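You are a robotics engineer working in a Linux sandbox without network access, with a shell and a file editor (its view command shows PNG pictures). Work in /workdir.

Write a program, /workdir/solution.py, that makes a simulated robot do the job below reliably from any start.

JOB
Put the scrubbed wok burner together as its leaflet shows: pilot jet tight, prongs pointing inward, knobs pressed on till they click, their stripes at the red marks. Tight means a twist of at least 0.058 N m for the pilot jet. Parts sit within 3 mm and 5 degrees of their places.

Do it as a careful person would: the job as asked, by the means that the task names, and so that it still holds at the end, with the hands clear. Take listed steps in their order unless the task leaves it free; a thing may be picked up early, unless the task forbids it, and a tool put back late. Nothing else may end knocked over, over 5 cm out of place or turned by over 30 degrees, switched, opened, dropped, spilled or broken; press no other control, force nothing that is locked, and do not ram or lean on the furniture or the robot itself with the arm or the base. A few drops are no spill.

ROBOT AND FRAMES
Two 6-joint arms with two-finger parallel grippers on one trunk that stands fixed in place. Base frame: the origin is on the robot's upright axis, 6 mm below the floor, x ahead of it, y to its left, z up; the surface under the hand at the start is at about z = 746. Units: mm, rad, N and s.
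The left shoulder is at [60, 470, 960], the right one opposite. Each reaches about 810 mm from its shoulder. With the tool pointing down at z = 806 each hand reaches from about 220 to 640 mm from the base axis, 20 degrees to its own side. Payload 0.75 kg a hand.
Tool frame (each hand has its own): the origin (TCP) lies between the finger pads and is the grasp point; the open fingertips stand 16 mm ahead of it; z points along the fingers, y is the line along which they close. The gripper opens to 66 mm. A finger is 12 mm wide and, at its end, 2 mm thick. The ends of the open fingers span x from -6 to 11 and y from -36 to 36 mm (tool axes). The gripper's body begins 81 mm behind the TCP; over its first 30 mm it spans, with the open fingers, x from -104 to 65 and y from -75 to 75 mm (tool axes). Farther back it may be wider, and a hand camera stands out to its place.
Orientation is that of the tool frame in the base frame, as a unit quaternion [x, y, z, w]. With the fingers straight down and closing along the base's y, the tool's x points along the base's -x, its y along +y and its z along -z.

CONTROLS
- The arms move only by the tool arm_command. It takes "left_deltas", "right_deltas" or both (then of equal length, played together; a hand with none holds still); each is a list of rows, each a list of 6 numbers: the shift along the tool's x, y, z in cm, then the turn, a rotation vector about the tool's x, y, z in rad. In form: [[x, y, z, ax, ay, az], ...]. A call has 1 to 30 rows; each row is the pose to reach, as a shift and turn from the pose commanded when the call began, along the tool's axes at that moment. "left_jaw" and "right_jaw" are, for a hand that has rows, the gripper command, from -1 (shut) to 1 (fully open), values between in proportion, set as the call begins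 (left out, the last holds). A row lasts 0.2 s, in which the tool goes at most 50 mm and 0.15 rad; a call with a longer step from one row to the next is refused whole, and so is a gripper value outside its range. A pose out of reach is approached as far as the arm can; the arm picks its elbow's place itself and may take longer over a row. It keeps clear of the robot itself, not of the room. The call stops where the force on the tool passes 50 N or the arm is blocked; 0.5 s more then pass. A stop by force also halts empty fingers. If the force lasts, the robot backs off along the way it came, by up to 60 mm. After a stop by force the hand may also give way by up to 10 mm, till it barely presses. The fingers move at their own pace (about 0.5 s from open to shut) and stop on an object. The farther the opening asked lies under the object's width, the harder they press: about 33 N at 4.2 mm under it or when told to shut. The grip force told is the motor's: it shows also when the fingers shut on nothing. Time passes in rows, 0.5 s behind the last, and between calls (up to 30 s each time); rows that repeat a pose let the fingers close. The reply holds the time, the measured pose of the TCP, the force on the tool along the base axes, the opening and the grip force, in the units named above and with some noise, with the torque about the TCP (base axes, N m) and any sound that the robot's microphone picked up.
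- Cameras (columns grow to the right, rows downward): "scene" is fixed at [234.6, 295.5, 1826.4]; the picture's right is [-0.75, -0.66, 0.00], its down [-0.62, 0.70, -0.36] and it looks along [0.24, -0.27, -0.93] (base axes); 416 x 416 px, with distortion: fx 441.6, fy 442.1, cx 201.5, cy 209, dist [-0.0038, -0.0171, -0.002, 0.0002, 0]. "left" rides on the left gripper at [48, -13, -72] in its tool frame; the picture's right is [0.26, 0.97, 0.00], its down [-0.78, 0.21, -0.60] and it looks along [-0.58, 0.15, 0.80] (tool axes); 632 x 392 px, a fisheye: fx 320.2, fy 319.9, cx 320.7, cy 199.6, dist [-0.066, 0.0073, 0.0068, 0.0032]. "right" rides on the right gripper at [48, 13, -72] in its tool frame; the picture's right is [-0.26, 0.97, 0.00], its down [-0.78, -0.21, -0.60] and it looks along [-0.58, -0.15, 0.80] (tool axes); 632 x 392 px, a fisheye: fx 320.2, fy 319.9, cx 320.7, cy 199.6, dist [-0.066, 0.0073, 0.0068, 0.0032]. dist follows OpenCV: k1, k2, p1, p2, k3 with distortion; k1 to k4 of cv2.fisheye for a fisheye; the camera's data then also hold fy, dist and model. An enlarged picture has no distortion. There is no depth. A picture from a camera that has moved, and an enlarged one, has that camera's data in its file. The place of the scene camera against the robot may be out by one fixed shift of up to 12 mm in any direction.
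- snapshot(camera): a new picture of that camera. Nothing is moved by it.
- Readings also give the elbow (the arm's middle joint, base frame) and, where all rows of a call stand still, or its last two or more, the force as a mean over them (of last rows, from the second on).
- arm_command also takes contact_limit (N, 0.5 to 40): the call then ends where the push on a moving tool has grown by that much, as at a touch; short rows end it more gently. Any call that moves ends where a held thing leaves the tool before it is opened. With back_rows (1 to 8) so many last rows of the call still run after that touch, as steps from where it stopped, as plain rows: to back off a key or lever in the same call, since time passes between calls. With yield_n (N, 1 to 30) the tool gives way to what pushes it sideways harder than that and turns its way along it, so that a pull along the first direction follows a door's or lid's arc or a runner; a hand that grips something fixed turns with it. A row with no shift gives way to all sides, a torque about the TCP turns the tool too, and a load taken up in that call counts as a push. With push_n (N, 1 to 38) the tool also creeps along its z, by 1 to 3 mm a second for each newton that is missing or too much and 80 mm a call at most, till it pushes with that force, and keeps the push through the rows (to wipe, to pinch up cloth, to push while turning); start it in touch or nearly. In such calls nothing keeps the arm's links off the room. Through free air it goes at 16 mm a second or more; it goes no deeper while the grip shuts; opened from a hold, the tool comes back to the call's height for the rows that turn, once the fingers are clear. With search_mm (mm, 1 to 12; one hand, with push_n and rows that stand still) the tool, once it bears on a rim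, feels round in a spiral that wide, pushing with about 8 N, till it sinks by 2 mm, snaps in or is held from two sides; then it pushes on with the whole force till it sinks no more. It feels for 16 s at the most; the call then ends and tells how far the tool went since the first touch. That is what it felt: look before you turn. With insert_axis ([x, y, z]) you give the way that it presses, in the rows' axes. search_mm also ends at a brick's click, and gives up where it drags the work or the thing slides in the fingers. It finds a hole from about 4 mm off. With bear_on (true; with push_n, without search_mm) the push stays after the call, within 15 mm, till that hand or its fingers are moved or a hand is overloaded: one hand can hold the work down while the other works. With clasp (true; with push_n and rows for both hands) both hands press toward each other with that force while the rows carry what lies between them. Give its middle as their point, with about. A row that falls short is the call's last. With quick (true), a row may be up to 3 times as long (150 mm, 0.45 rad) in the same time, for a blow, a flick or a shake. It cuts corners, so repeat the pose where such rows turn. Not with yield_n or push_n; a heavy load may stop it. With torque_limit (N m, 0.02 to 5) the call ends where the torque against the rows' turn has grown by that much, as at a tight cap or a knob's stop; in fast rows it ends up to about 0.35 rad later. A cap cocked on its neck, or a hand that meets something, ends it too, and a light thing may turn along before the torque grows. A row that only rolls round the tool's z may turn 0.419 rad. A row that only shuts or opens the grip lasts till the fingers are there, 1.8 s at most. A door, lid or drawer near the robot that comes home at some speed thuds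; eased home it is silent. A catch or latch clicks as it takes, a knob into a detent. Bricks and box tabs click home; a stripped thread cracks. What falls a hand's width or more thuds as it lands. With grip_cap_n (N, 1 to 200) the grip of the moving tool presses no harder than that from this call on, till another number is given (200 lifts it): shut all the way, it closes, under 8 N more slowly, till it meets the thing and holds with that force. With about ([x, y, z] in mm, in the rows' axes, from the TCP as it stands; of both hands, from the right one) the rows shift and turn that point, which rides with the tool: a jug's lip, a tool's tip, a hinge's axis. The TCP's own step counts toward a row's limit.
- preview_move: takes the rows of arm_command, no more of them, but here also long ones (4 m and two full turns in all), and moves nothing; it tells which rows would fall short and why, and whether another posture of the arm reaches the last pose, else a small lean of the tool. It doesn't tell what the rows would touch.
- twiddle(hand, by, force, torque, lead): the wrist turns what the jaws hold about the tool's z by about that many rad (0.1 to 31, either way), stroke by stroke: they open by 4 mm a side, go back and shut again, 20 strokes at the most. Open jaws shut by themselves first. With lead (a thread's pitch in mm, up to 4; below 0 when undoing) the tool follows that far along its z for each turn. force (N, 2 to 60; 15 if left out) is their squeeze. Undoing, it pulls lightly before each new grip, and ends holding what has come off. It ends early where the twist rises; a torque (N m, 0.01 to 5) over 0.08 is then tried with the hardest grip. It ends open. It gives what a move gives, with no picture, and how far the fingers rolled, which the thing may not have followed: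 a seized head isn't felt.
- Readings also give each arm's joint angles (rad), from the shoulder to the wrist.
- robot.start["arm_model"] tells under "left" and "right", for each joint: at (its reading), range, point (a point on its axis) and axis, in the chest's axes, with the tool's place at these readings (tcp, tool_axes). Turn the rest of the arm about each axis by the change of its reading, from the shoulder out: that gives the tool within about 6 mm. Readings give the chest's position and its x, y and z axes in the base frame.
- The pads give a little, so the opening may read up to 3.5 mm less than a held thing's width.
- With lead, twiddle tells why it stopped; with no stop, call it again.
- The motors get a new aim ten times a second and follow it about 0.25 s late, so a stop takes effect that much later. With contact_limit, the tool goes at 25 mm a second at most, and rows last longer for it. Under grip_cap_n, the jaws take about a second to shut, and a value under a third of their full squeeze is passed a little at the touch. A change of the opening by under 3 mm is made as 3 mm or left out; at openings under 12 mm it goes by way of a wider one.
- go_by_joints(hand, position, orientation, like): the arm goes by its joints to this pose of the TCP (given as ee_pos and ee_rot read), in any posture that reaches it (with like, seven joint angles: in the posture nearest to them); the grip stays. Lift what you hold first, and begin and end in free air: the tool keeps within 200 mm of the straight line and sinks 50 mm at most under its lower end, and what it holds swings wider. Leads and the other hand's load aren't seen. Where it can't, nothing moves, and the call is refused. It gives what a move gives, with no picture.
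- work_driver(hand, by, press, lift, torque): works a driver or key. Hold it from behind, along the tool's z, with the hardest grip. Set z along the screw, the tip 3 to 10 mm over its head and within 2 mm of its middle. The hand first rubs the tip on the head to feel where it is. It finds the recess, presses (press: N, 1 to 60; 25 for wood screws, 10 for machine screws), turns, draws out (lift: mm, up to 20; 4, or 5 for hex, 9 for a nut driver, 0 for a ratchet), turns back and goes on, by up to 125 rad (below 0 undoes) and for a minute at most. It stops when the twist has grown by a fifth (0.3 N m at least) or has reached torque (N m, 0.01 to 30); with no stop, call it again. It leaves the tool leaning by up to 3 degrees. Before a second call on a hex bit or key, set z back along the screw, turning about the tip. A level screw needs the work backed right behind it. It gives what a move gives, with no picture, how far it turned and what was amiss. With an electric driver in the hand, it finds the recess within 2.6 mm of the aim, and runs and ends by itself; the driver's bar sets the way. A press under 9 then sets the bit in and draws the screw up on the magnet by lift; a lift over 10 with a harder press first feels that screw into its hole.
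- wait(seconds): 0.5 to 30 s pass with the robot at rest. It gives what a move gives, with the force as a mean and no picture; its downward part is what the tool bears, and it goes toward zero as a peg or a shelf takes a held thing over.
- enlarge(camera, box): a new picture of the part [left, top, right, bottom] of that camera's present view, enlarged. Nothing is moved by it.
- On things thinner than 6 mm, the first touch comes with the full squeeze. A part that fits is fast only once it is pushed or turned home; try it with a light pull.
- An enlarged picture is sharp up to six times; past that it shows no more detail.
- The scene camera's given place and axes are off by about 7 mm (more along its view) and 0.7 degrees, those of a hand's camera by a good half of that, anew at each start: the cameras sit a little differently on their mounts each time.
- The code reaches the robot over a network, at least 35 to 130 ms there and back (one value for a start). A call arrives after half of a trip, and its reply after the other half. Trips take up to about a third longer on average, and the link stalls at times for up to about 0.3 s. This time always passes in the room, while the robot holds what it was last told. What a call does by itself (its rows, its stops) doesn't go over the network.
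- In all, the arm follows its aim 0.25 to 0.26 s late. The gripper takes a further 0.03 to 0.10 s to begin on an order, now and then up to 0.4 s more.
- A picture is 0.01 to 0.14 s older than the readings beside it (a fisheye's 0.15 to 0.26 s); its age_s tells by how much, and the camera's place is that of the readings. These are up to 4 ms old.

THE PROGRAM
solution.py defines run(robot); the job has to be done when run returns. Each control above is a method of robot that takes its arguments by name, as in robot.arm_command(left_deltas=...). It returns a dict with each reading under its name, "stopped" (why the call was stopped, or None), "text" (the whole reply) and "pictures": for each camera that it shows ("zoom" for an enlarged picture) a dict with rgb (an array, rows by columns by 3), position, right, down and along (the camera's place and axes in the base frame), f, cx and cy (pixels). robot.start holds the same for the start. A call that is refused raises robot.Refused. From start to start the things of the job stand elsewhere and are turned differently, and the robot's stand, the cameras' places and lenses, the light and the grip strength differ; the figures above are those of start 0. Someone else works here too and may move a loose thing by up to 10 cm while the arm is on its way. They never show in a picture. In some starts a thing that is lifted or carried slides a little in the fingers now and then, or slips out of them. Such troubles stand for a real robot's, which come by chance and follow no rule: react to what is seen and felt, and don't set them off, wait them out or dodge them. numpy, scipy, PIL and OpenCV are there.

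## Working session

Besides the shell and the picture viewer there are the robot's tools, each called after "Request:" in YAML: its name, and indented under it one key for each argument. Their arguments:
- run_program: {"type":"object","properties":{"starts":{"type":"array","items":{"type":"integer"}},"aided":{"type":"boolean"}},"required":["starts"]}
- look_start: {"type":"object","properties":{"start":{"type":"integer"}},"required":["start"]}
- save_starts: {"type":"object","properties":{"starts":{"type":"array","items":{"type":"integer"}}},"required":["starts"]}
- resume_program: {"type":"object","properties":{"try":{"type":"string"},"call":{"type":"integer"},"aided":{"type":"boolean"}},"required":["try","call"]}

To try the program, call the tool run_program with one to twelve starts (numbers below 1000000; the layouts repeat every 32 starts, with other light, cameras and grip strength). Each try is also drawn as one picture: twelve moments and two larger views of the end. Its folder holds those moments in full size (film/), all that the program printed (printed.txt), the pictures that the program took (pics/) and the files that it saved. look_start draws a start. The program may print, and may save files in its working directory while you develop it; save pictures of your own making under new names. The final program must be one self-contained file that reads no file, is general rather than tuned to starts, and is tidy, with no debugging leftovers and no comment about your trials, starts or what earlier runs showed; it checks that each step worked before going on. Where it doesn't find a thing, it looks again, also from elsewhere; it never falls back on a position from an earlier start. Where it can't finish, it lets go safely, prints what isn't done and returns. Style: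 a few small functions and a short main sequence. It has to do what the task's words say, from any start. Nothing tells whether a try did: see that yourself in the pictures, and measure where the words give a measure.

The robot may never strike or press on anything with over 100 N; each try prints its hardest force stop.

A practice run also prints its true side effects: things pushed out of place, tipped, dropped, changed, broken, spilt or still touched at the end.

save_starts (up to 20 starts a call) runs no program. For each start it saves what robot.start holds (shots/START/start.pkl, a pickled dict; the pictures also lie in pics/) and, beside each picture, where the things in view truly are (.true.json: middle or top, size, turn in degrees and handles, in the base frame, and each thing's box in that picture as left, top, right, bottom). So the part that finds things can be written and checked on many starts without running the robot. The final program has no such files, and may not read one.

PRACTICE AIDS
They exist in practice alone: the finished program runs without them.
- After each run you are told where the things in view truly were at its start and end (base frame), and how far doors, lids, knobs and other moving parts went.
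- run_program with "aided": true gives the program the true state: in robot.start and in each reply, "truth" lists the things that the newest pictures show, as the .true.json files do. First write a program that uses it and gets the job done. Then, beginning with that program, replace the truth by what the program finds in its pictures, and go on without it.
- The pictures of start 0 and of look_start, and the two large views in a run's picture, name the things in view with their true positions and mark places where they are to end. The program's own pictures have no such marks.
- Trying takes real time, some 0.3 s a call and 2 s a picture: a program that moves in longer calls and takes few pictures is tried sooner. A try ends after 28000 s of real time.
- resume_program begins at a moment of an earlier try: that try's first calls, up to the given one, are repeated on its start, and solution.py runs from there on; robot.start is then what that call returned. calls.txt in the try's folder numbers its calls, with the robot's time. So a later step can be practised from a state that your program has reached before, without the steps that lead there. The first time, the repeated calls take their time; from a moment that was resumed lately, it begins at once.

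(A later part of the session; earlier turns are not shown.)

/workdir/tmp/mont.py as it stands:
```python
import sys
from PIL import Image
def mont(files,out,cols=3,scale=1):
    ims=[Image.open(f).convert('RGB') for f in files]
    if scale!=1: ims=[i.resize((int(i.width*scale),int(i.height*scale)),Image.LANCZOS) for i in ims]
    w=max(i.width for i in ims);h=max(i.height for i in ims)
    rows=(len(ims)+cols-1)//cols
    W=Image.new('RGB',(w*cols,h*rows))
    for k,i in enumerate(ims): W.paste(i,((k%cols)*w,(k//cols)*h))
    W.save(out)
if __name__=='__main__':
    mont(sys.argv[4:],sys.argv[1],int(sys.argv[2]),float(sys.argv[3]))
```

```bash
cd /workdir && sed -n '166,290p' runs/058_start61/log.txt | grep -v "KEPT" | sed -E 's/moved \[[^]]*\] //; s/sd \[[^]]*\] //' | cut -c1-170; sed -n '578,600p' runs/058_start61/log.txt | sed -E 's/moved \[[^]]*\] //; s/sd \[[^]]*\] //' | cut -c1-170; ls runs/058_start61/o0[45]*.jpg runs/058_start61/o10*.jpg | xargs -n1 basename | tr '\n' ' '
```

```text
[349]   seated n=0 True [1.3 0.  0.  0. ]
[349] STEP burner ring
[352]   track burner ring 0.78 at [ 134.4 -353.5  -46.2] t12.5 truth[3.7 0.9 0.1] t12
[352]   seated n=0 False [378.1 -46.2  12.5   0. ]
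[352] pick burner ring right slant 45 up w 4 op 65.9 cost 46.7 stand [-260. -160.  -57.] time 502.2 real 669
[355]   track burner ring 0.74 at [ 134.7 -353.8  -46.4] t12.5 truth[3.4 1.2 0.3] t12
[363]   lower n=6 True F 5.7/1.5 [ 1.6 -0.7  1.2] [-0.1  0.1 -0. ] q [ 0.33  1.35  0.52 -0.08  0.57 -2.76]
[365]   jaws n=1 0 4.3 32.8
[367]   drag n=2 [-30.2 -51.8   0. ] [-31.  -50.4] [6.6, 2.1, -2.9]
[369]   jaws n=1 14.3 14.4 0.1
[371]   track burner ring 0.72 at [ 105.6 -408.3  -50. ] t8.3 truth[ 5.7  1.  -0.3] t8
[371]   seated n=0 False [421.8 -50.    8.3   0. ]
[374]   track burner ring 0.67 at [ 106.3 -409.1  -49.9] t7.9 truth[ 5.2  1.6 -0.4] t8
[374]   seated n=0 False [422.6 -49.9   7.9   0. ]
[374] pick burner ring right slant 25 up w 22 op 65.9 cost 4.3 stand [-260. -160.  -57.] time 534.0 real 714
[377]   track burner ring 0.68 at [ 106.7 -408.6  -50.4] t8.2 truth[4.6 1.2 0.1] t8
[387]   lower n=8 False F 1.0/1.4 [-0.3  0.7 -1.3] [-0.2  0.3 -0. ] q [ 0.27  1.35  0.5  -0.08  0.87 -2.57]
[396]   lower n=6 False F 0.4/-0.1 [-0.7 -0.6 -0.3] [-0.4  0.5 -0.2] q [ 0.27  1.34  0.5  -0.08  0.88 -2.57]
[398]   jaws n=1 0 21.2 33.0
[398] carry burner ring right slant 25 up w 22 op 21.2 cost 4.3 stand [-260. -160.  -57.] time 560.9 real 734
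[404] !! stopped in row 9 (right hand): the held thing left the tool; the commanded pose is now the measured one ['stopped in row 9 (right hand): the held thing left the 
[405] MISHAP the right arm was stopped
[407]   jaws n=1 60.8 60.8 0.1
[409]   jaws n=1 6.0 6.1 0.0
[413]   track burner ring 0.73 at [  17.6 -446.5  -56.2] t0.4 truth[ 5.5 -0.1 -0.3] t0
[413]   search burner ring 0.71 [  17.8 -446.6  -56.8] t0 truth[5.2 0.  0.3] t0
[413]   rethink n=0 False
[413]   seated n=0 False [446.9 -56.2   0.4   0. ]
[413] pick burner ring right slant 10 up w 22 op 65.5 cost 2.7 stand [-260. -160.  -57.] time 591.2 real 772
[416]   track burner ring 0.71 at [  18.3 -447.   -57.8] t0.2 truth[4.8 0.4 1.3] t0
[423]   lower n=5 False F 1.5/0.5 [-0.1 -0.2 -0.2] [-0.   0.   0.2] q [ 0.35  1.23  0.7  -0.12  1.25 -1.12]
[425]   jaws n=1 0 21.6 32.7
[425] carry burner ring right slant 10 up w 22 op 21.6 cost 2.7 stand [-260. -160.  -57.] time 606.1 real 784
[431]   track burner ring 0.63 at [ -38.  -458.8  -29.7] t0.5 truth[5.6 0.8 0.2] t1
[436]   track burner ring 0.79 at [-260.1 -159.4  -27.5] t0.2 truth[ 3.4 -1.4  1. ] t0
[443]   lower n=5 True F -0.1/-4.8 [1.2 0.9 9.7] [ 0.5 -0.3  0.5] q [0.99 1.13 0.91 0.16 1.17 0.73]
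[445]   jaws n=1 27.2 27.4 0.0
[447]   track burner ring 0.77 at [-258.8 -159.2  -57.3] t0.3 truth[ 3.3 -0.7  0.8] t0
[447]   seated n=0 False [303.6 -57.    0.    0. ]
[450]   track burner ring 0.72 at [-258.4 -158.8  -57. ] t0.3 truth[ 2.9 -1.1  0.5] t0
[450]   search burner ring 0.71 [-258.4 -158.7  -57.2] t0 truth[ 2.9 -1.2  0.7] t0
[450]   rethink n=0 False
[450]   seated n=0 False [303.3 -57.    0.3   0. ]
[450] pick burner ring left slant 10 up w 22 op 65.9 cost -0.2 last [ 0. -0.  0.] time 628.4 real 841
[455]   track burner ring 0.75 at [-257.6 -159.4  -57. ] t0.3 truth[ 2.  -0.6  0.5] t0
[461]   lower n=4 False F 1.1/2.1 [ 0.4 -0.   0.5] [0.2 0.2 0.2] q [-1.07  1.11  0.94  0.12  0.95  2.61]
[463]   jaws n=1 0 21.2 33.7
[463] carry burner ring left slant 9 up w 22 op 21.2 cost -0.2 last [ 0. -0.  0.] time 672.7 real 858
[472]   track burner ring 0.75 at [-274.2 -121.2  -35.7] t0.8 truth[1.9 0.2 0.2] t1
[475]   lock 0.85 [-0.3  0.3  0.3 -0.1  0.1 -0.2] sd [0.3 0.4 0.3]
[475]   track burner ring 0.76 at [ 0.2  2.2 71.9] t1.2 truth[ 0.5  0.2 -0.4] t1
[477]   lock 0.84 [-0.5  0.8 -0.7 -0.1  0.3 -0.3] sd [0.3 0.3 0.2]
[477]   track burner ring 0.76 at [ 0.1  1.7 56.9] t0.6 truth[ 0.6  0.5 -1.4] t1
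[484]   lower n=6 False F -3.7/-5.1 [ 0.3 -0.1  0.2] [ 0.   0.7 -0.1] q [-0.55  1.12  0.67  0.07  1.24  2.67]
[486]   lock 0.81 [ 0.1  0.6  0.6 -0.2  0.3 -0.1] sd [0.2 0.2 0.2]
[486]   track burner ring 0.70 at [-0.6  1.1 10.8] t1.0 truth[ 1.   0.1 -0.3] t1
[486]   insert n=10 True [ 1.2 10.8  1.   0. ]
[487]   jaws n=1 27.2 27.4 0.0
[489]   lock 0.84 [-0.2  0.4  0.2 -0.2  0.2 -0.2] sd [0.2 0.1 0.2]
[489]   track burner ring 0.72 at [0.3 0.7 0.1] t0.1 truth[0.4 0.4 0.4] t0
[489]   seated n=0 True [0.9 0.  0.  0. ]
[489] STEP flame ring
[492]   track flame ring 0.87 at [ -19.1 -328.2  -45. ] t0.2 truth[3.3 0.3 0. ] t0
[492]   seated n=0 False [328.8 -71.    0.2   0. ]
[492] pick flame ring right slant 10 up w 16 op 65.9 cost 2.8 stand [-260. -160.  -57.] time 717.9 real 923
[495]   track flame ring 0.90 at [ -18.9 -328.5  -45.7] t0.4 truth[3.1 0.5 0.7] t0
[504]   lower n=7 False F -0.1/0.5 [-0.1  0.2 -0. ] [ 0.2 -0.2 -0.1] q [ 0.56  1.2   0.74 -0.11  1.24 -1.04]
[506]   jaws n=1 0 16.2 32.5
[506] carry flame ring right slant 10 up w 16 op 16.2 cost 2.8 stand [-260. -160.  -57.] time 734.7 real 939
[509]   track flame ring 0.83 at [ -11.5 -324.7  -12. ] t2.3 truth[ 3.5  1.1 -0. ] t2
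[512]   track flame ring 0.74 at [-260.9 -160.   -28.8] t0.4 truth[ 4.2 -0.9  0.8] t1
[518]   lower n=4 True F 0.0/-2.9 [0.1 0.5 9.8] [ 0.1 -0.1  0.3] q [0.99 1.16 0.87 0.17 1.19 0.72]
[520]   jaws n=1 22.2 22.3 0.1
[522]   track flame ring 0.77 at [-259.8 -160.   -57.8] t0.2 truth[ 3.2 -0.9  0.8] t0
[522]   seated n=0 False [304.8 -83.    0.    0. ]
[525]   track flame ring 0.73 at [-259.  -159.9  -57.1] t0.3 truth[ 2.5 -0.9  0.1] t0
[525]   seated n=0 False [304.4 -83.1   0.3   0. ]
[525] pick flame ring left slant 10 up w 16 op 27.4 cost -0.1 last [ 0.  0. 26.] time 712.5 real 978
[530]   track flame ring 0.79 at [-258.5 -160.7  -57. ] t0.1 truth[ 1.9 -0.2  0. ] t0
[539]   lower n=7 False F 0.5/0.7 [-1.1 -0.   0.3] [0.1 0.4 0.2] q [-1.05  1.15  0.89 -0.16  1.11 -1.54]
[541]   jaws n=1 0 16.2 32.8
[541] carry flame ring left slant 10 up w 16 op 16.2 cost -0.1 last [ 0.  0. 26.] time 787.4 real 998
[546]   track flame ring 0.88 at [-269.1 -140.9  -39. ] t1.3 truth[ 1.3 -0.6 -0. ] t1
[549]   lock 0.63 [-0.5 -0.1 -0.  -0.   0.1 -0. ] sd [0.3 0.4 0.4]
[549]   track flame ring 0.91 at [-3.3  5.5 57. ] t2.3 truth[0.2 0.2 0. ] t2
[551]   lock 0.64 [-0.4 -0.3 -0.1  0.   0.1 -0.1] sd [0.3 0.4 0.3]
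[551]   track flame ring 0.89 at [-0.9  3.2 50.2] t1.0 truth[ 0.7  0.1 -0.2] t1
[556]   lower n=4 False F -2.4/-2.7 [-1.1  0.1  0.2] [ 0.1  0.6 -0.1] q [-0.56  1.07  0.72 -0.15  1.32 -1.88]
[558]   lock 0.69 [-0.5 -0.1  0.2  0.   0.1 -0.1] sd [0.2 0.3 0.3]
[558]   track flame ring 0.85 at [-2.6  1.1 32.8] t1.5 truth[0.1 0.4 0.2] t1
[558]   insert n=8 True [2.8 6.8 1.5 0. ]
[559]   jaws n=1 22.2 22.0 0.1
[561]   lock 0.76 [-0.1 -0.3  0.8  0.   0.1 -0.1] sd [0.2 0.3 0.3]
[561]   track flame ring 0.87 at [ 0.5  1.2 26.3] t0.4 truth[ 0.2  0.9 -0.3] t0
[561]   seated n=0 True [1.4 0.  0.  0. ]
[561] STEP wind guard
[564]   track wind guard 0.76 at [ 22.5 292.2 -44.8] t0.5 truth[-0.   0.2 -0.2] t0
[564]   seated n=0 False [293.1 -44.8   0.5   0. ]
[564] pick wind guard left slant 10 up w 4 op 65.9 cost -0.2 last [-0.  0.  0.] time 818.5 real 1041
[567]   track wind guard 0.73 at [ 22.5 291.9 -45.3] t0.7 truth[-0.1  0.7  0.3] t0
[574]   lower n=5 False F 1.6/1.4 [-0.4 -0.6  0.7] [-0.1 -0.5  0.2] q [ 0.05  0.81  1.42 -0.11  1.01 -0.8 ]
[576]   jaws n=1 0 2.9 33.2
[576] carry wind guard left slant 10 up w 4 op 2.9 cost -0.2 last [-0.  0.  0.] time 833.0 real 1056
[578]   track wind guard 0.75 at [ 15.4 296.4 -41. ] t2.9 truth[-0.5 -0.3  0.1] t3
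[581]   lock 0.71 [-1.  -0.1 -0.1 -0.1 -0.2 -0. ] sd [0.3 0.3 0.2]
[581]   track wind guard 0.26 at [33.  63.6 63.2] t14.8 truth[ 7.1 20.5 -6.4] t10
[584]   lock 0.67 [-0.2 -1.   1.1 -0.   0.  -0. ] sd [0.2 0.2 0.2]
[584]   track wind guard 0.35 at [38.7 62.1 63.9] t4.5 truth[ 4.5 18.8 -6.9] t10
[584]   triangulate n=0 [38.7 62.1 63.9] t4.5 truth[ 4.5 18.8 -6.9] t10
[585]   lock 0.71 [-1.3  0.9 -0.3 -0.1 -0.1  0. ] sd [0.3 0.3 0.2]
[585]   track wind guard 0.63 at [42.5 82.2 56.1] t10.3 truth[-0.6  0.8  1.3] t10
[587]   lock 0.67 [-1.2 -0.4 -0.7 -0.3 -0.1 -0. ] sd [0.3 0.4 0.5]
[587]   track wind guard 0.60 at [-21.2  -3.3  24.7] t7.0 truth[-5.9 -7.3  0.5] t9
[592]   lower n=3 False F -4.5/-0.1 [-0.9 -0.2 -3.6] [ 0.3  0.4 -0.2] q [-0.49  0.87  1.12 -0.27  1.05 -1.16]
[596]   feel n=4 False F 6.2 [ 2.8 -2.   5.1]
[598]   lock 0.70 [-1.1 -0.3 -0.1 -0.1 -0.  -0. ] sd [0.3 0.3 0.5]
[598]   track wind guard 0.65 at [ -5.2 -14.1   9.2] t8.2 truth[-4.3 -5.   1.1] t5
[598]   insert n=12 False [15.   9.2  8.2  0. ]
[600]   lock 0.73 [-1.  -0.3 -0.  -0.2  0.  -0.1] sd [0.2 0.2 0.4]
[600]   track wind guard 0.58 at [-3.2  0.7  9.4] t5.8 truth[-4.  -6.1  2.7] t3
[605]   lower n=3 False F 8.7/5.3 [ 0.9  0.6 -6.7] [-0.3  0.7 -0.1] q [-0.57  0.92  0.99  0.01  1.18 -1.4 ]
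[1018] STEP flame crown
[1021]   lock 0.70 [ 0.2  1.3 -1.  -0.2 -0.1  0.3] sd [0.2 0.2 0.3]
[1021]   track flame crown 0.56 at [-3.8  2.3 27.6] t1.2 truth[-140.3 -420.3  -84.1] t180
[1021]   search flame crown 0.35 [-9.9 -9.2 57.2] t84 truth[-140.8 -399.7 -103.5] t180
[1021]   rethink n=0 False
[1021]   seated n=0 False [ 4.4 -5.2  1.2  0. ]
[1026]   lock 0.60 [ 0.4  0.3  0.4 -0.  -0.1  0.1] sd [0.2 0.1 0.2]
[1026]   track flame crown 0.66 at [-3.3 -0.9 23.7] t1.5 truth[-140.9 -417.3  -80.2] t180
[1026]   seated n=0 False [ 3.4 -9.1  1.5  0. ]
[1026] pick flame crown left slant 20 up w 42 op 65.9 cost 12.3 last [-0.   0.  32.8] time 1438.5 real 2036
[1029]   SLID 0.58 [ 1.   1.1 -0.  -0.   0.   0.2]
[1029]   lock 0.59 [ 1.1  1.1 -0.3 -0.   0.   0.2] sd [0.2 0.2 0.2]
[1029]   track flame crown 0.56 at [-0.2  0.5 22.5] t1.0 truth[-143.9 -418.7  -79. ] t180
[1040]   lower n=9 True F 5.1/1.2 [-0.6 -0.4  1. ] [ 0.5  0.1 -0.1] q [-0.57  1.    0.91 -0.08  0.91 -2.88]
[1042]   jaws n=1 0 41.0 32.9
[1045]   jaws n=1 51.0 51.1 0.1
[1047]   SLID 0.60 [ 0.8  1.3  0.  -0.   0.   0.4]
[1047]   lock 0.60 [ 0.7  1.3  0.1 -0.1 -0.   0.3] sd [0.3 0.3 0.2]
[1047]   track flame crown 0.52 at [ 1.5 -0.5 24.1] t0.7 truth[-145.3 -417.5  -80.6] t180
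[1047]   seated n=0 True [ 1.6 -8.7  0.7  0. ]
[1047] KEPT
[1047] STEP flame ring
[1052]   lock 0.64 [ 0.1  1.2 -0.2 -0.1 -0.3  0.2] sd [0.2 0.1 0.3]
o0413.jpg o0416.jpg o0431.jpg o0436.jpg o0447.jpg o0450.jpg o0455.jpg o0472.jpg o0475.jpg o0477.jpg o0486.jpg o0489.jpg o0492.jpg o0495.jpg o0509.jpg o0512.jpg o0522.jpg o0525.jpg o0530.jpg o0546.jpg o0549.jpg o0551.jpg o0558.jpg o0561.jpg o0564.jpg o0567.jpg o0578.jpg o0581.jpg o0584.jpg o0585.jpg o0587.jpg o0598.jpg o1001.jpg o1008.jpg o1018.jpg o1021.jpg o1026.jpg o1029.jpg o1047.jpg o1052.jpg o1055.jpg o1058.jpg o1061.jpg o1064.jpg 
```

```bash
cd /workdir && python3 tmp/mont.py tmp/m.png 3 0.7 runs/058_start61/o0578.jpg runs/058_start61/o0585.jpg runs/058_start61/o0587.jpg runs/058_start61/o0598.jpg runs/058_start61/o1021.jpg runs/058_start61/o1047.jpg; sed -n '290,312p' runs/058_start61/log.txt | grep -v "KEPT" | sed -E 's/moved \[[^]]*\] //; s/sd \[[^]]*\] //' | cut -c1-170
```

```text
[605]   lower n=3 False F 8.7/5.3 [ 0.9  0.6 -6.7] [-0.3  0.7 -0.1] q [-0.57  0.92  0.99  0.01  1.18 -1.4 ]
[606]   feel n=1 False F 6.3 [0.3 0.2 3. ]
[608]   lock 0.73 [-1.3 -0.5 -0.3 -0.2  0.1 -0.1] sd [0.2 0.2 0.4]
[608]   track wind guard 0.66 at [-0.8 -5.3  8. ] t5.1 truth[-4.4 -5.   4. ] t4
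[608]   insert n=10 False [5.4 8.  5.1 0. ]
[610]   SLID 0.73 [-1.5 -0.5 -0.  -0.   0.  -0.2]
[610]   lock 0.74 [-1.3 -0.2  0.  -0.2  0.1 -0.1] sd [0.2 0.3 0.4]
[610]   track wind guard 0.65 at [-8.  -1.4 11.6] t4.5 truth[-1.5 -2.   1.5] t5
[613]   SLID 0.68 [-1.1 -1.5  0.  -0.  -0.  -0.4]
[613]   lock 0.64 [-1.2 -1.6  0.2 -0.   0.  -0.3] sd [0.1 0.2 0.2]
[613]   track wind guard 0.67 at [-9.9 -2.1 12.8] t4.5 truth[ 0.4 -0.6  0.3] t5
[613]   triangulate n=0 [-9.6 -1.7 12.4] t4.5 truth[ 0.  -0.9  0.7] t5
[618]   lower n=3 True F 1.2/-2.6 [  0.    1.3 -11.1] [0.5 0.3 0. ] q [-0.6   0.94  0.97  0.11  1.2  -1.45]
[619]   feel n=1 True F 9.5 [ 0.2 -0.7 -1.1]
[620]   lower n=1 True F 10.1/-2.6 [ 0.7 -0.9  2.1] [-0.2  0.1 -0.5] q [-0.59  0.94  0.98  0.11  1.19 -1.44]
[622]   SLID 0.74 [-1.5 -0.5 -0.  -0.  -0.  -0.1]
[622]   lock 0.74 [-1.4 -0.4 -0.4 -0.1  0.1 -0.1] sd [0.2 0.2 0.3]
[622]   track wind guard 0.75 at [ 0.7 -1.1 -0.9] t0.5 truth[-0.1 -0.7  0.9] t0
[623]   lock 0.63 [-0.3 -1.5  0.4  0.   0.  -0.4] sd [0.1 0.1 0.2]
[623]   track wind guard 0.73 at [-0.2 -1.6 -0.1] t0.2 truth[ 0.7 -0.3  0.1] t0
[623]   insert n=15 True [ 1.6 -0.   0.   0. ]
[625]   jaws n=1 12.2 12.2 0.1
[627]   SLID 0.74 [-1.4 -0.7 -0.  -0.  -0.  -0.1]
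```

View /workdir/tmp/m.png

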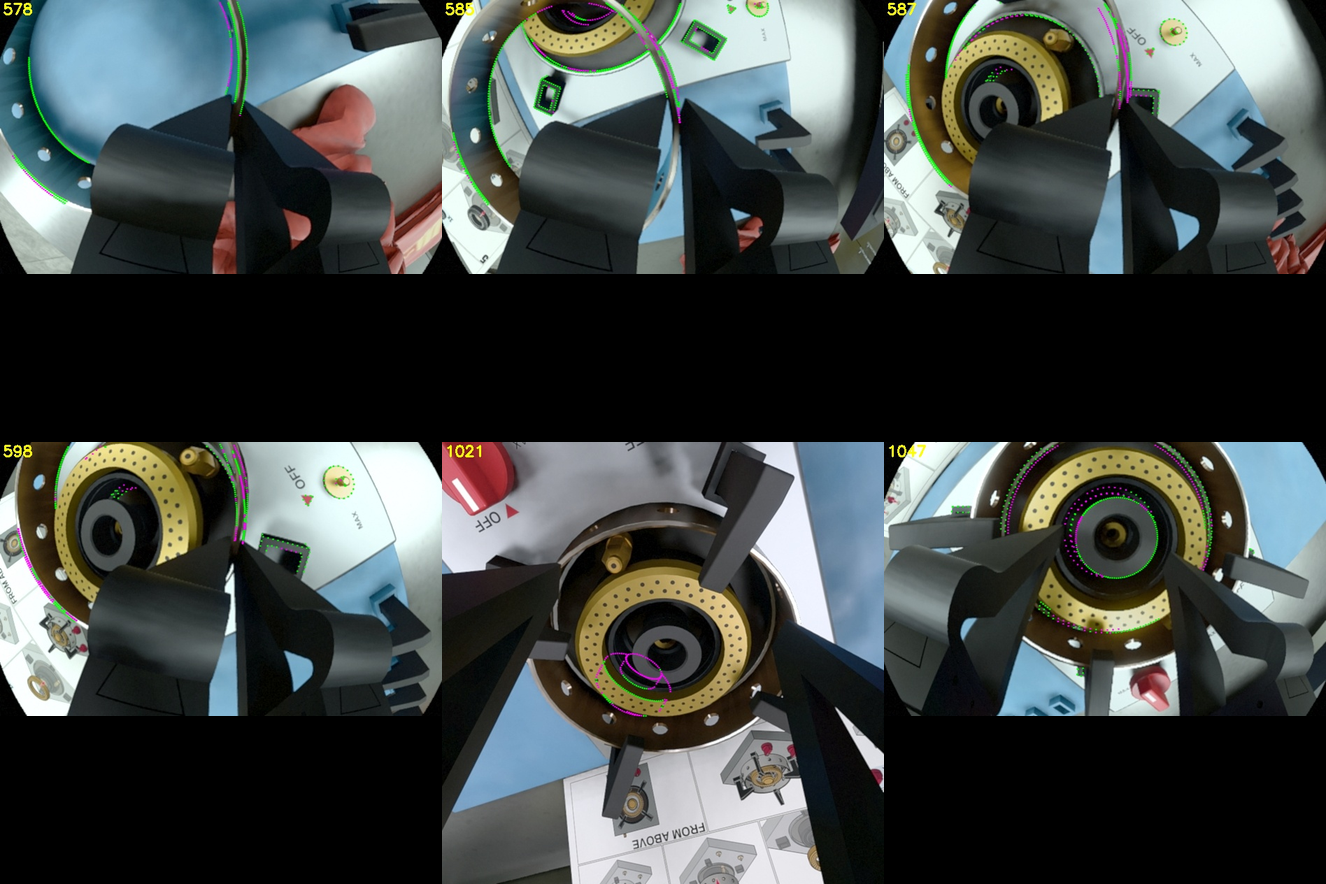

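```bash
cd /workdir && python3 tmp/mont.py tmp/m.png 3 0.7 runs/058_start61/o0489.jpg runs/058_start61/o0549.jpg runs/058_start61/o0561.jpg runs/058_start61/o0564.jpg runs/058_start61/o0581.jpg runs/058_start61/o0584.jpg; sed -n '560,590p' runs/058_start61/calls.txt | cut -c1-200; cat src/5arm.py
```

```text
560 812.1 s arm_command
561 812.2 s snapshot
562 817.5 s arm_command
563 818.5 s arm_command
564 818.5 s enlarge
565 823.0 s arm_command
566 824.1 s arm_command
567 824.1 s snapshot
568 825.5 s arm_command
569 826.5 s arm_command
570 827.3 s arm_command
571 828.1 s arm_command
572 828.9 s arm_command
573 829.6 s arm_command
574 830.4 s arm_command
575 831.6 s arm_command
576 833.0 s arm_command
577 834.3 s arm_command
578 834.4 s snapshot
579 839.5 s arm_command
580 840.7 s arm_command
581 840.8 s snapshot
582 846.3 s arm_command
583 847.2 s arm_command
584 847.3 s enlarge
585 848.7 s snapshot
586 851.5 s arm_command
587 851.6 s snapshot
588 854.4 s arm_command
589 855.4 s arm_command
590 856.2 s arm_command
# ---------------------------------------------------------------- cameras and arms

class Mishap(Exception):
    """A step did not go as planned."""


class Camera:
    def __init__(self, robot, name, hands):
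        self.robot, self.name, self.hands = robot, name, hands
        self.lens = Picture(robot.start["pictures"][name])
        self.mount = self.lens.given

    def pose(self):
        return ORIGIN

    def eye(self):
        return self.pose() @ self.mount

    def picture(self, reply):
        return Picture(next(iter(reply["pictures"].values())), self.eye(), [m for hand in self.hands for m in hand.shapes()])

    def snapshot(self):
        return self.picture(self.robot.snapshot(camera=self.name))

    def zoom(self, point, radius):
        """An enlarged picture of a ball about a point."""
        self.lens.pose, size = self.eye(), self.lens.size
        half = np.clip(self.lens.focus[0] * radius / norm(point - self.eye()[:3, 3]), size[0] / 12, size[1] / 2 - 1)
        centre = np.clip(self.lens.project(point), half, size - half)
        return self.picture(self.robot.enlarge(camera=self.name, box=[int(v) for v in (*(centre - half), *(centre + half))]))

    def look(self, point):
        return self.zoom(point, 105) if norm(point - self.eye()[:3, 3]) > 165 else self.snapshot()


class Arm(Camera):
    """An arm with its camera. Its joints stick, so each is aimed past its goal by the play that friction leaves it."""
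    STIFFNESS = np.array([240, 240, 270, 60, 115, 40]) * 1000
    ERRORS = np.array([.03, .015, .015, .04, .03, .05, 25, 25, 15, .6, .6, 1, .007, .007, .005])
    PAD = np.array([3.6, 0, 12])

    def __init__(self, robot, name, hands):
        super().__init__(robot, name, hands)
        self.side = 1 if name == "left" else -1
        self.shoulder = self.base = shift(60, 470 * self.side, 960)
        self.errors, self.sightings, self.held, self.latest, self.clicks, self.stops = np.zeros(15), [], None, None, 0, 0
        self.note(robot.start)
        self.mount = self.bracket = inv(self.pose()) @ self.lens.given
        self.aim, self.way = self.angles, np.zeros(6)

    def note(self, reply):
        self.reply, self.opening = reply, reply[self.name + "_opening"]
        reading = shift(*reply[self.name + "_ee_pos"])
        reading[:3, :3] = Rotation.from_quat(reply[self.name + "_ee_rot"]).as_matrix()
        angles = backward(inv(self.shoulder) @ reading, 0)
        if self.held:
            self.held.pose = self.pose(angles) @ inv(self.pose()) @ self.held.pose
        self.angles = angles
        self.support = reply.get(self.name + "_mean force", reply[self.name + "_wrist_force"])[2]
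        self.clicks += any(sound in str(reply.get("heard")) for sound in ("snap", "click"))

    @property
    def load(self):
        """The weight in the hand; a heavy part is reckoned heavier for each time that the arm has stalled."""
        return self.held.kind.weight + 2.5 * self.stops * self.held.kind.heavy if self.held else 0

    def pose(self, q=None, errors=None):
        errors = self.errors if errors is None else errors
        return shift(*errors[6:9]) @ self.base @ forward((self.angles if q is None else q) + errors[:6])

    def solve(self, T):
        return backward(inv(shift(*self.errors[6:9]) @ self.base) @ T) - self.errors[:6]

    def inward(self, T):
        """The level way from a pose to the shoulder."""
        return (self.base - T)[:2, 3] + self.errors[6:8]

    def raised(self, q, height, needed=0):
        """A posture with the tool higher. The elbow spares an overloaded shoulder all of the rise, and a strained one what lies past the needed angle."""
        before, radius, slope = forward(q)[2, 3], norm(forward(q)[:2, 3]), q[1] + q[2]
        strained = self.load >= HEAVY and overloaded(q, self.load, EASE)
        share = height if overloaded(q, self.load) else (height - (q[1] - needed) * radius) * strained
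        stretch = np.clip(slope - np.arccos(np.clip(np.cos(slope) + share / FOREARM, -1, 1)), 0, max(q[2] - .2, 0))
        q = q + stretch * (share > 0) * np.array([0, 0, -1, 0, np.cos(q[3]), 0])
        return q - max(before + height - forward(q)[2, 3], 0) / norm(forward(q)[:2, 3]) * np.eye(6)[1]

    def shapes(self):
        return [(shape, self.pose()) for shape in (fingertips(round(self.opening)), knuckles(round(self.opening)), PALM)]

    def bulk(self, q):
        """Points on the hand and around the forearm."""
        forearm = self.base @ turn("z", q[0]) @ turn("y", q[1]) @ shift(z=UPPER_ARM) @ turn("y", q[2])
        return np.r_[apply(self.pose(q), hand_cloud(40)[::7]), apply(forearm, lathe([(45, z) for z in range(0, 331, 55)], 6)).reshape(-1, 3)]

    def calibrate(self, angles, eye, pivot, spread):
        """Refits the errors of the joints' zeros, the shoulder's place and the camera's mount, given where the camera was seen."""
        self.sightings.append((angles, shift(*-pivot), inv(eye) @ shift(*pivot), inv(np.linalg.cholesky(spread + blur(.4, .002)))))
        q, before, after, weights = map(np.array, zip(*self.sightings))

        def mount(errors):
            return about(self.PAD, motion(errors[9:])) @ self.bracket

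        def misfit(errors):
            off = weights @ twist_of(before @ self.pose(q, errors) @ mount(errors) @ after)[..., None]
            return np.r_[off.ravel(), errors / self.ERRORS]
        self.errors = least_squares(misfit, self.errors, loss="soft_l1", x_scale=self.ERRORS).x
        self.mount = mount(self.errors)

    def jacobian(self, q, point):
        """How a point of the tool shifts, and the tool turns, with each joint."""
        now, moved = self.pose(q) @ shift(*point), self.pose(q + 1e-5 * np.eye(6)) @ shift(*point)
        return np.c_[moved[:, :3, 3] - now[:3, 3], twist_of(moved @ inv(now))[:, 3:]].T / 1e-5

    def lead(self, q):
        """How far the joints must be aimed past a posture, for their friction and the weight of the arm and its load."""
        play = np.array([2.2, 1.75 * moment(q), 7, 3.2, 3.5, 1.7])
        return (self.way * play - [0, play[1] + 7, 9, 0, 0, 0]) / 1000 + self.load * self.jacobian(q, self.PAD)[2] / self.STIFFNESS

    def send(self, aims, opening=None, **options):
        """Plays one row for each set of joint aims."""
        if opening is not None:
            options[self.name + "_jaw"] = float(np.clip(opening / 33 - 1, -1, 1))
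        for first in range(0, len(aims), 30):
            chunk = np.array(aims[first:first + 30])
            rows = twist_of(inv(forward(self.aim)) @ forward(chunk)) * np.repeat([.1, 1], 3)
            try:
                self.note(self.robot.arm_command(**{self.name + "_deltas": rows.tolist()}, **options))
            except self.robot.Refused as refusal:
                raise Mishap(f"the {self.name} arm refuses to move") from refusal
            self.aim = chunk[-1]
            if self.reply["stopped"] or "out of reach" in self.reply["text"]:
                self.stops += bool(self.reply["stopped"]) and "left the tool" not in self.reply["stopped"]
                self.relax()
                raise Mishap(f"the {self.name} arm was stopped")

    def relax(self):
        """Makes the arm aim at where it is."""
        self.aim, self.way = self.angles, np.zeros(6)
        with suppress(self.robot.Refused):
            self.jump(self.angles + self.lead(self.angles))

    def jaws(self, opening, force=200):
        self.send([self.aim] * 3, opening, grip_cap_n=force)

    def jump(self, q):
        """Goes to joint angles by the robot's own means, which also tells what it is then aiming at."""
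        T = self.shoulder @ forward(q)
        like = np.insert((q + [0, -CROOK, CROOK, 0, 0, 0]) * np.where([1, 0, 0, 1, 0, 1], -self.side, 1), 2, 0)
        self.note(self.robot.go_by_joints(hand=self.name, position=T[:3, 3].tolist(), like=like.tolist(),
                                          orientation=Rotation.from_matrix(T[:3, :3]).as_quat().tolist()))
        self.aim, self.way = q, np.zeros(6)

    def follow(self, *corners, pace=30, opening=None, rest=1, trim=0):
        """Moves through sets of joint angles, by about pace mm a row; a loaded shoulder is raised no faster than it can follow."""
        last, aims = self.angles, [self.aim]
        for q in corners:
            self.way = np.where(abs(q - last) > 4e-4, np.sign(q - last), self.way)
            last, aim, rows = q, q + trim + self.lead(q), 2
            while rows > 1:
                climb = (aims[-1] - aim)[1] / max(.012 * (11 - moment(aims[-1], self.load)), .008) * (self.load > 1)
                rows = int(max(sweep(aims[-1], aim) / pace, climb)) + 1
                aims.append(aims[-1] + (aim - aims[-1]) / rows)
        self.send(aims[1:] + aims[-1:] * rest, opening)

    def nudge(self, *corners, rest=0):
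        """Moves on by a little, keeping whatever lies between the joints and their aims."""
        self.follow(*corners, rest=rest, trim=self.aim - self.angles - self.lead(self.angles))

    def reach(self, T, opening=None):
        """Moves to a pose nearby, or as close as the length of the arm and the strength of its shoulder allow."""
        q = self.solve(T)
        stretch = max(self.angles[1] - q[1], 0) if overloaded(self.angles, self.load) else 0
        q += min(stretch, (q[2] - .2) / 2) * np.array([0, 1, -2, 0, 1, 0])
        if abs(q - self.angles).max() > 1.5 or (q < LOWEST - .08).any() or (q > HIGHEST + [0, .02, 0, .08, .06, .08]).any():
            raise Mishap("out of reach")
        self.follow(q, pace=20, opening=opening)

    def heave(self, T):
        """Moves to a pose and pulls upward a little with the shoulder; aimed much higher than it can follow, it would only jam."""
        self.follow(q := self.solve(T), q - .04 * np.eye(6)[1], pace=18)

    def lower(self, goal, point=PAD, within=1.2, push=3.5):
        """Lowers a point of the tool onto its goal; tells whether it met something on the way.

        The waist and the wrist, which stick least, keep it within so many mm of the plumb line; with None it gives way sideways."""
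        weights, reluctance = np.array([1, 1, 0, 25, 25, 25]), np.diag([150, 1e5, 1e5, 15, 15, 8])
        for _ in range(50):
            off = np.r_[apply(goal, point) - apply(self.pose(), point), twist_of(goal @ inv(self.pose()))[3:]]
            height, astray = -off[2], max(norm(off[:2]) - within, 0) if within else 0
            if height < .8 and not astray:
                break
            J = self.jacobian(self.angles, point)
            A = J * weights[:, None] * bool(within)
            steer = np.linalg.solve(A.T @ A + reluctance ** 2, A.T @ (off * weights))
            step = min(height - 4 * astray, height / 3 + 1.5, 10 if within or height > 40 else 3) + J[2] @ steer
            self.nudge(self.solve(shift(z=-max(step, 0)) @ self.pose()) + steer)
            if self.support > self.idle + push:
                return True
        return False

    def feel(self, floor, point, push):
        """Lowers a point of the tool to a height while rocking at the waist; tells whether it got there.

        Where it lands on a rim the yielding arm rubs it outward, so that it scans a patch of some mm for the hole."""
        for _ in range(10):
            self.nudge(*[self.solve(shift(z=-.7 * k) @ self.pose()) + [swing * .002, 0, 0, 0, 0, 0] for k, swing in enumerate((1, -1, 1, -1, 0), 1)])
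            if apply(self.pose(), point)[2] < floor or self.support > self.idle + push:
                break
        return apply(self.pose(), point)[2] < floor

    def press(self, point, force):
        """Presses a point of the tool straight down with so many newtons."""
        self.send([self.angles + self.trail - force * self.jacobian(self.angles, point)[2] / self.STIFFNESS] * 2)

    def tare(self):
        """Sets shoulder and elbow going downward and notes the force that the free hand then feels, and how it trails its aim."""
        q = self.solve(shift(z=-1) @ self.pose())
        q[1:3] = np.maximum(q, self.angles + .0005)[1:3]
        self.nudge(q, rest=1)
        self.idle, self.trail, self.trend = self.support, self.aim - self.angles, self.way

    def alight(self, goal, **options):
        """Lowers the hand to a pose, or onto what it meets before."""
        self.tare()
        self.lower(goal, **options)
        self.ease()

    def drag(self, way):
        """Slides what the fingers grip sideways; returns how far they went."""
        before = self.pose()
        self.follow(self.solve(shift(*way) @ before), pace=6)
        self.nudge(self.solve(shift(*way) @ before))
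        return (self.pose() - before)[:2, 3]

    def ease(self):
        """Stops pressing."""
        self.send([self.angles + self.trail + (self.aim - self.angles - self.trail) * k for k in (.66, .33, 0)])
        self.way = self.trend
```

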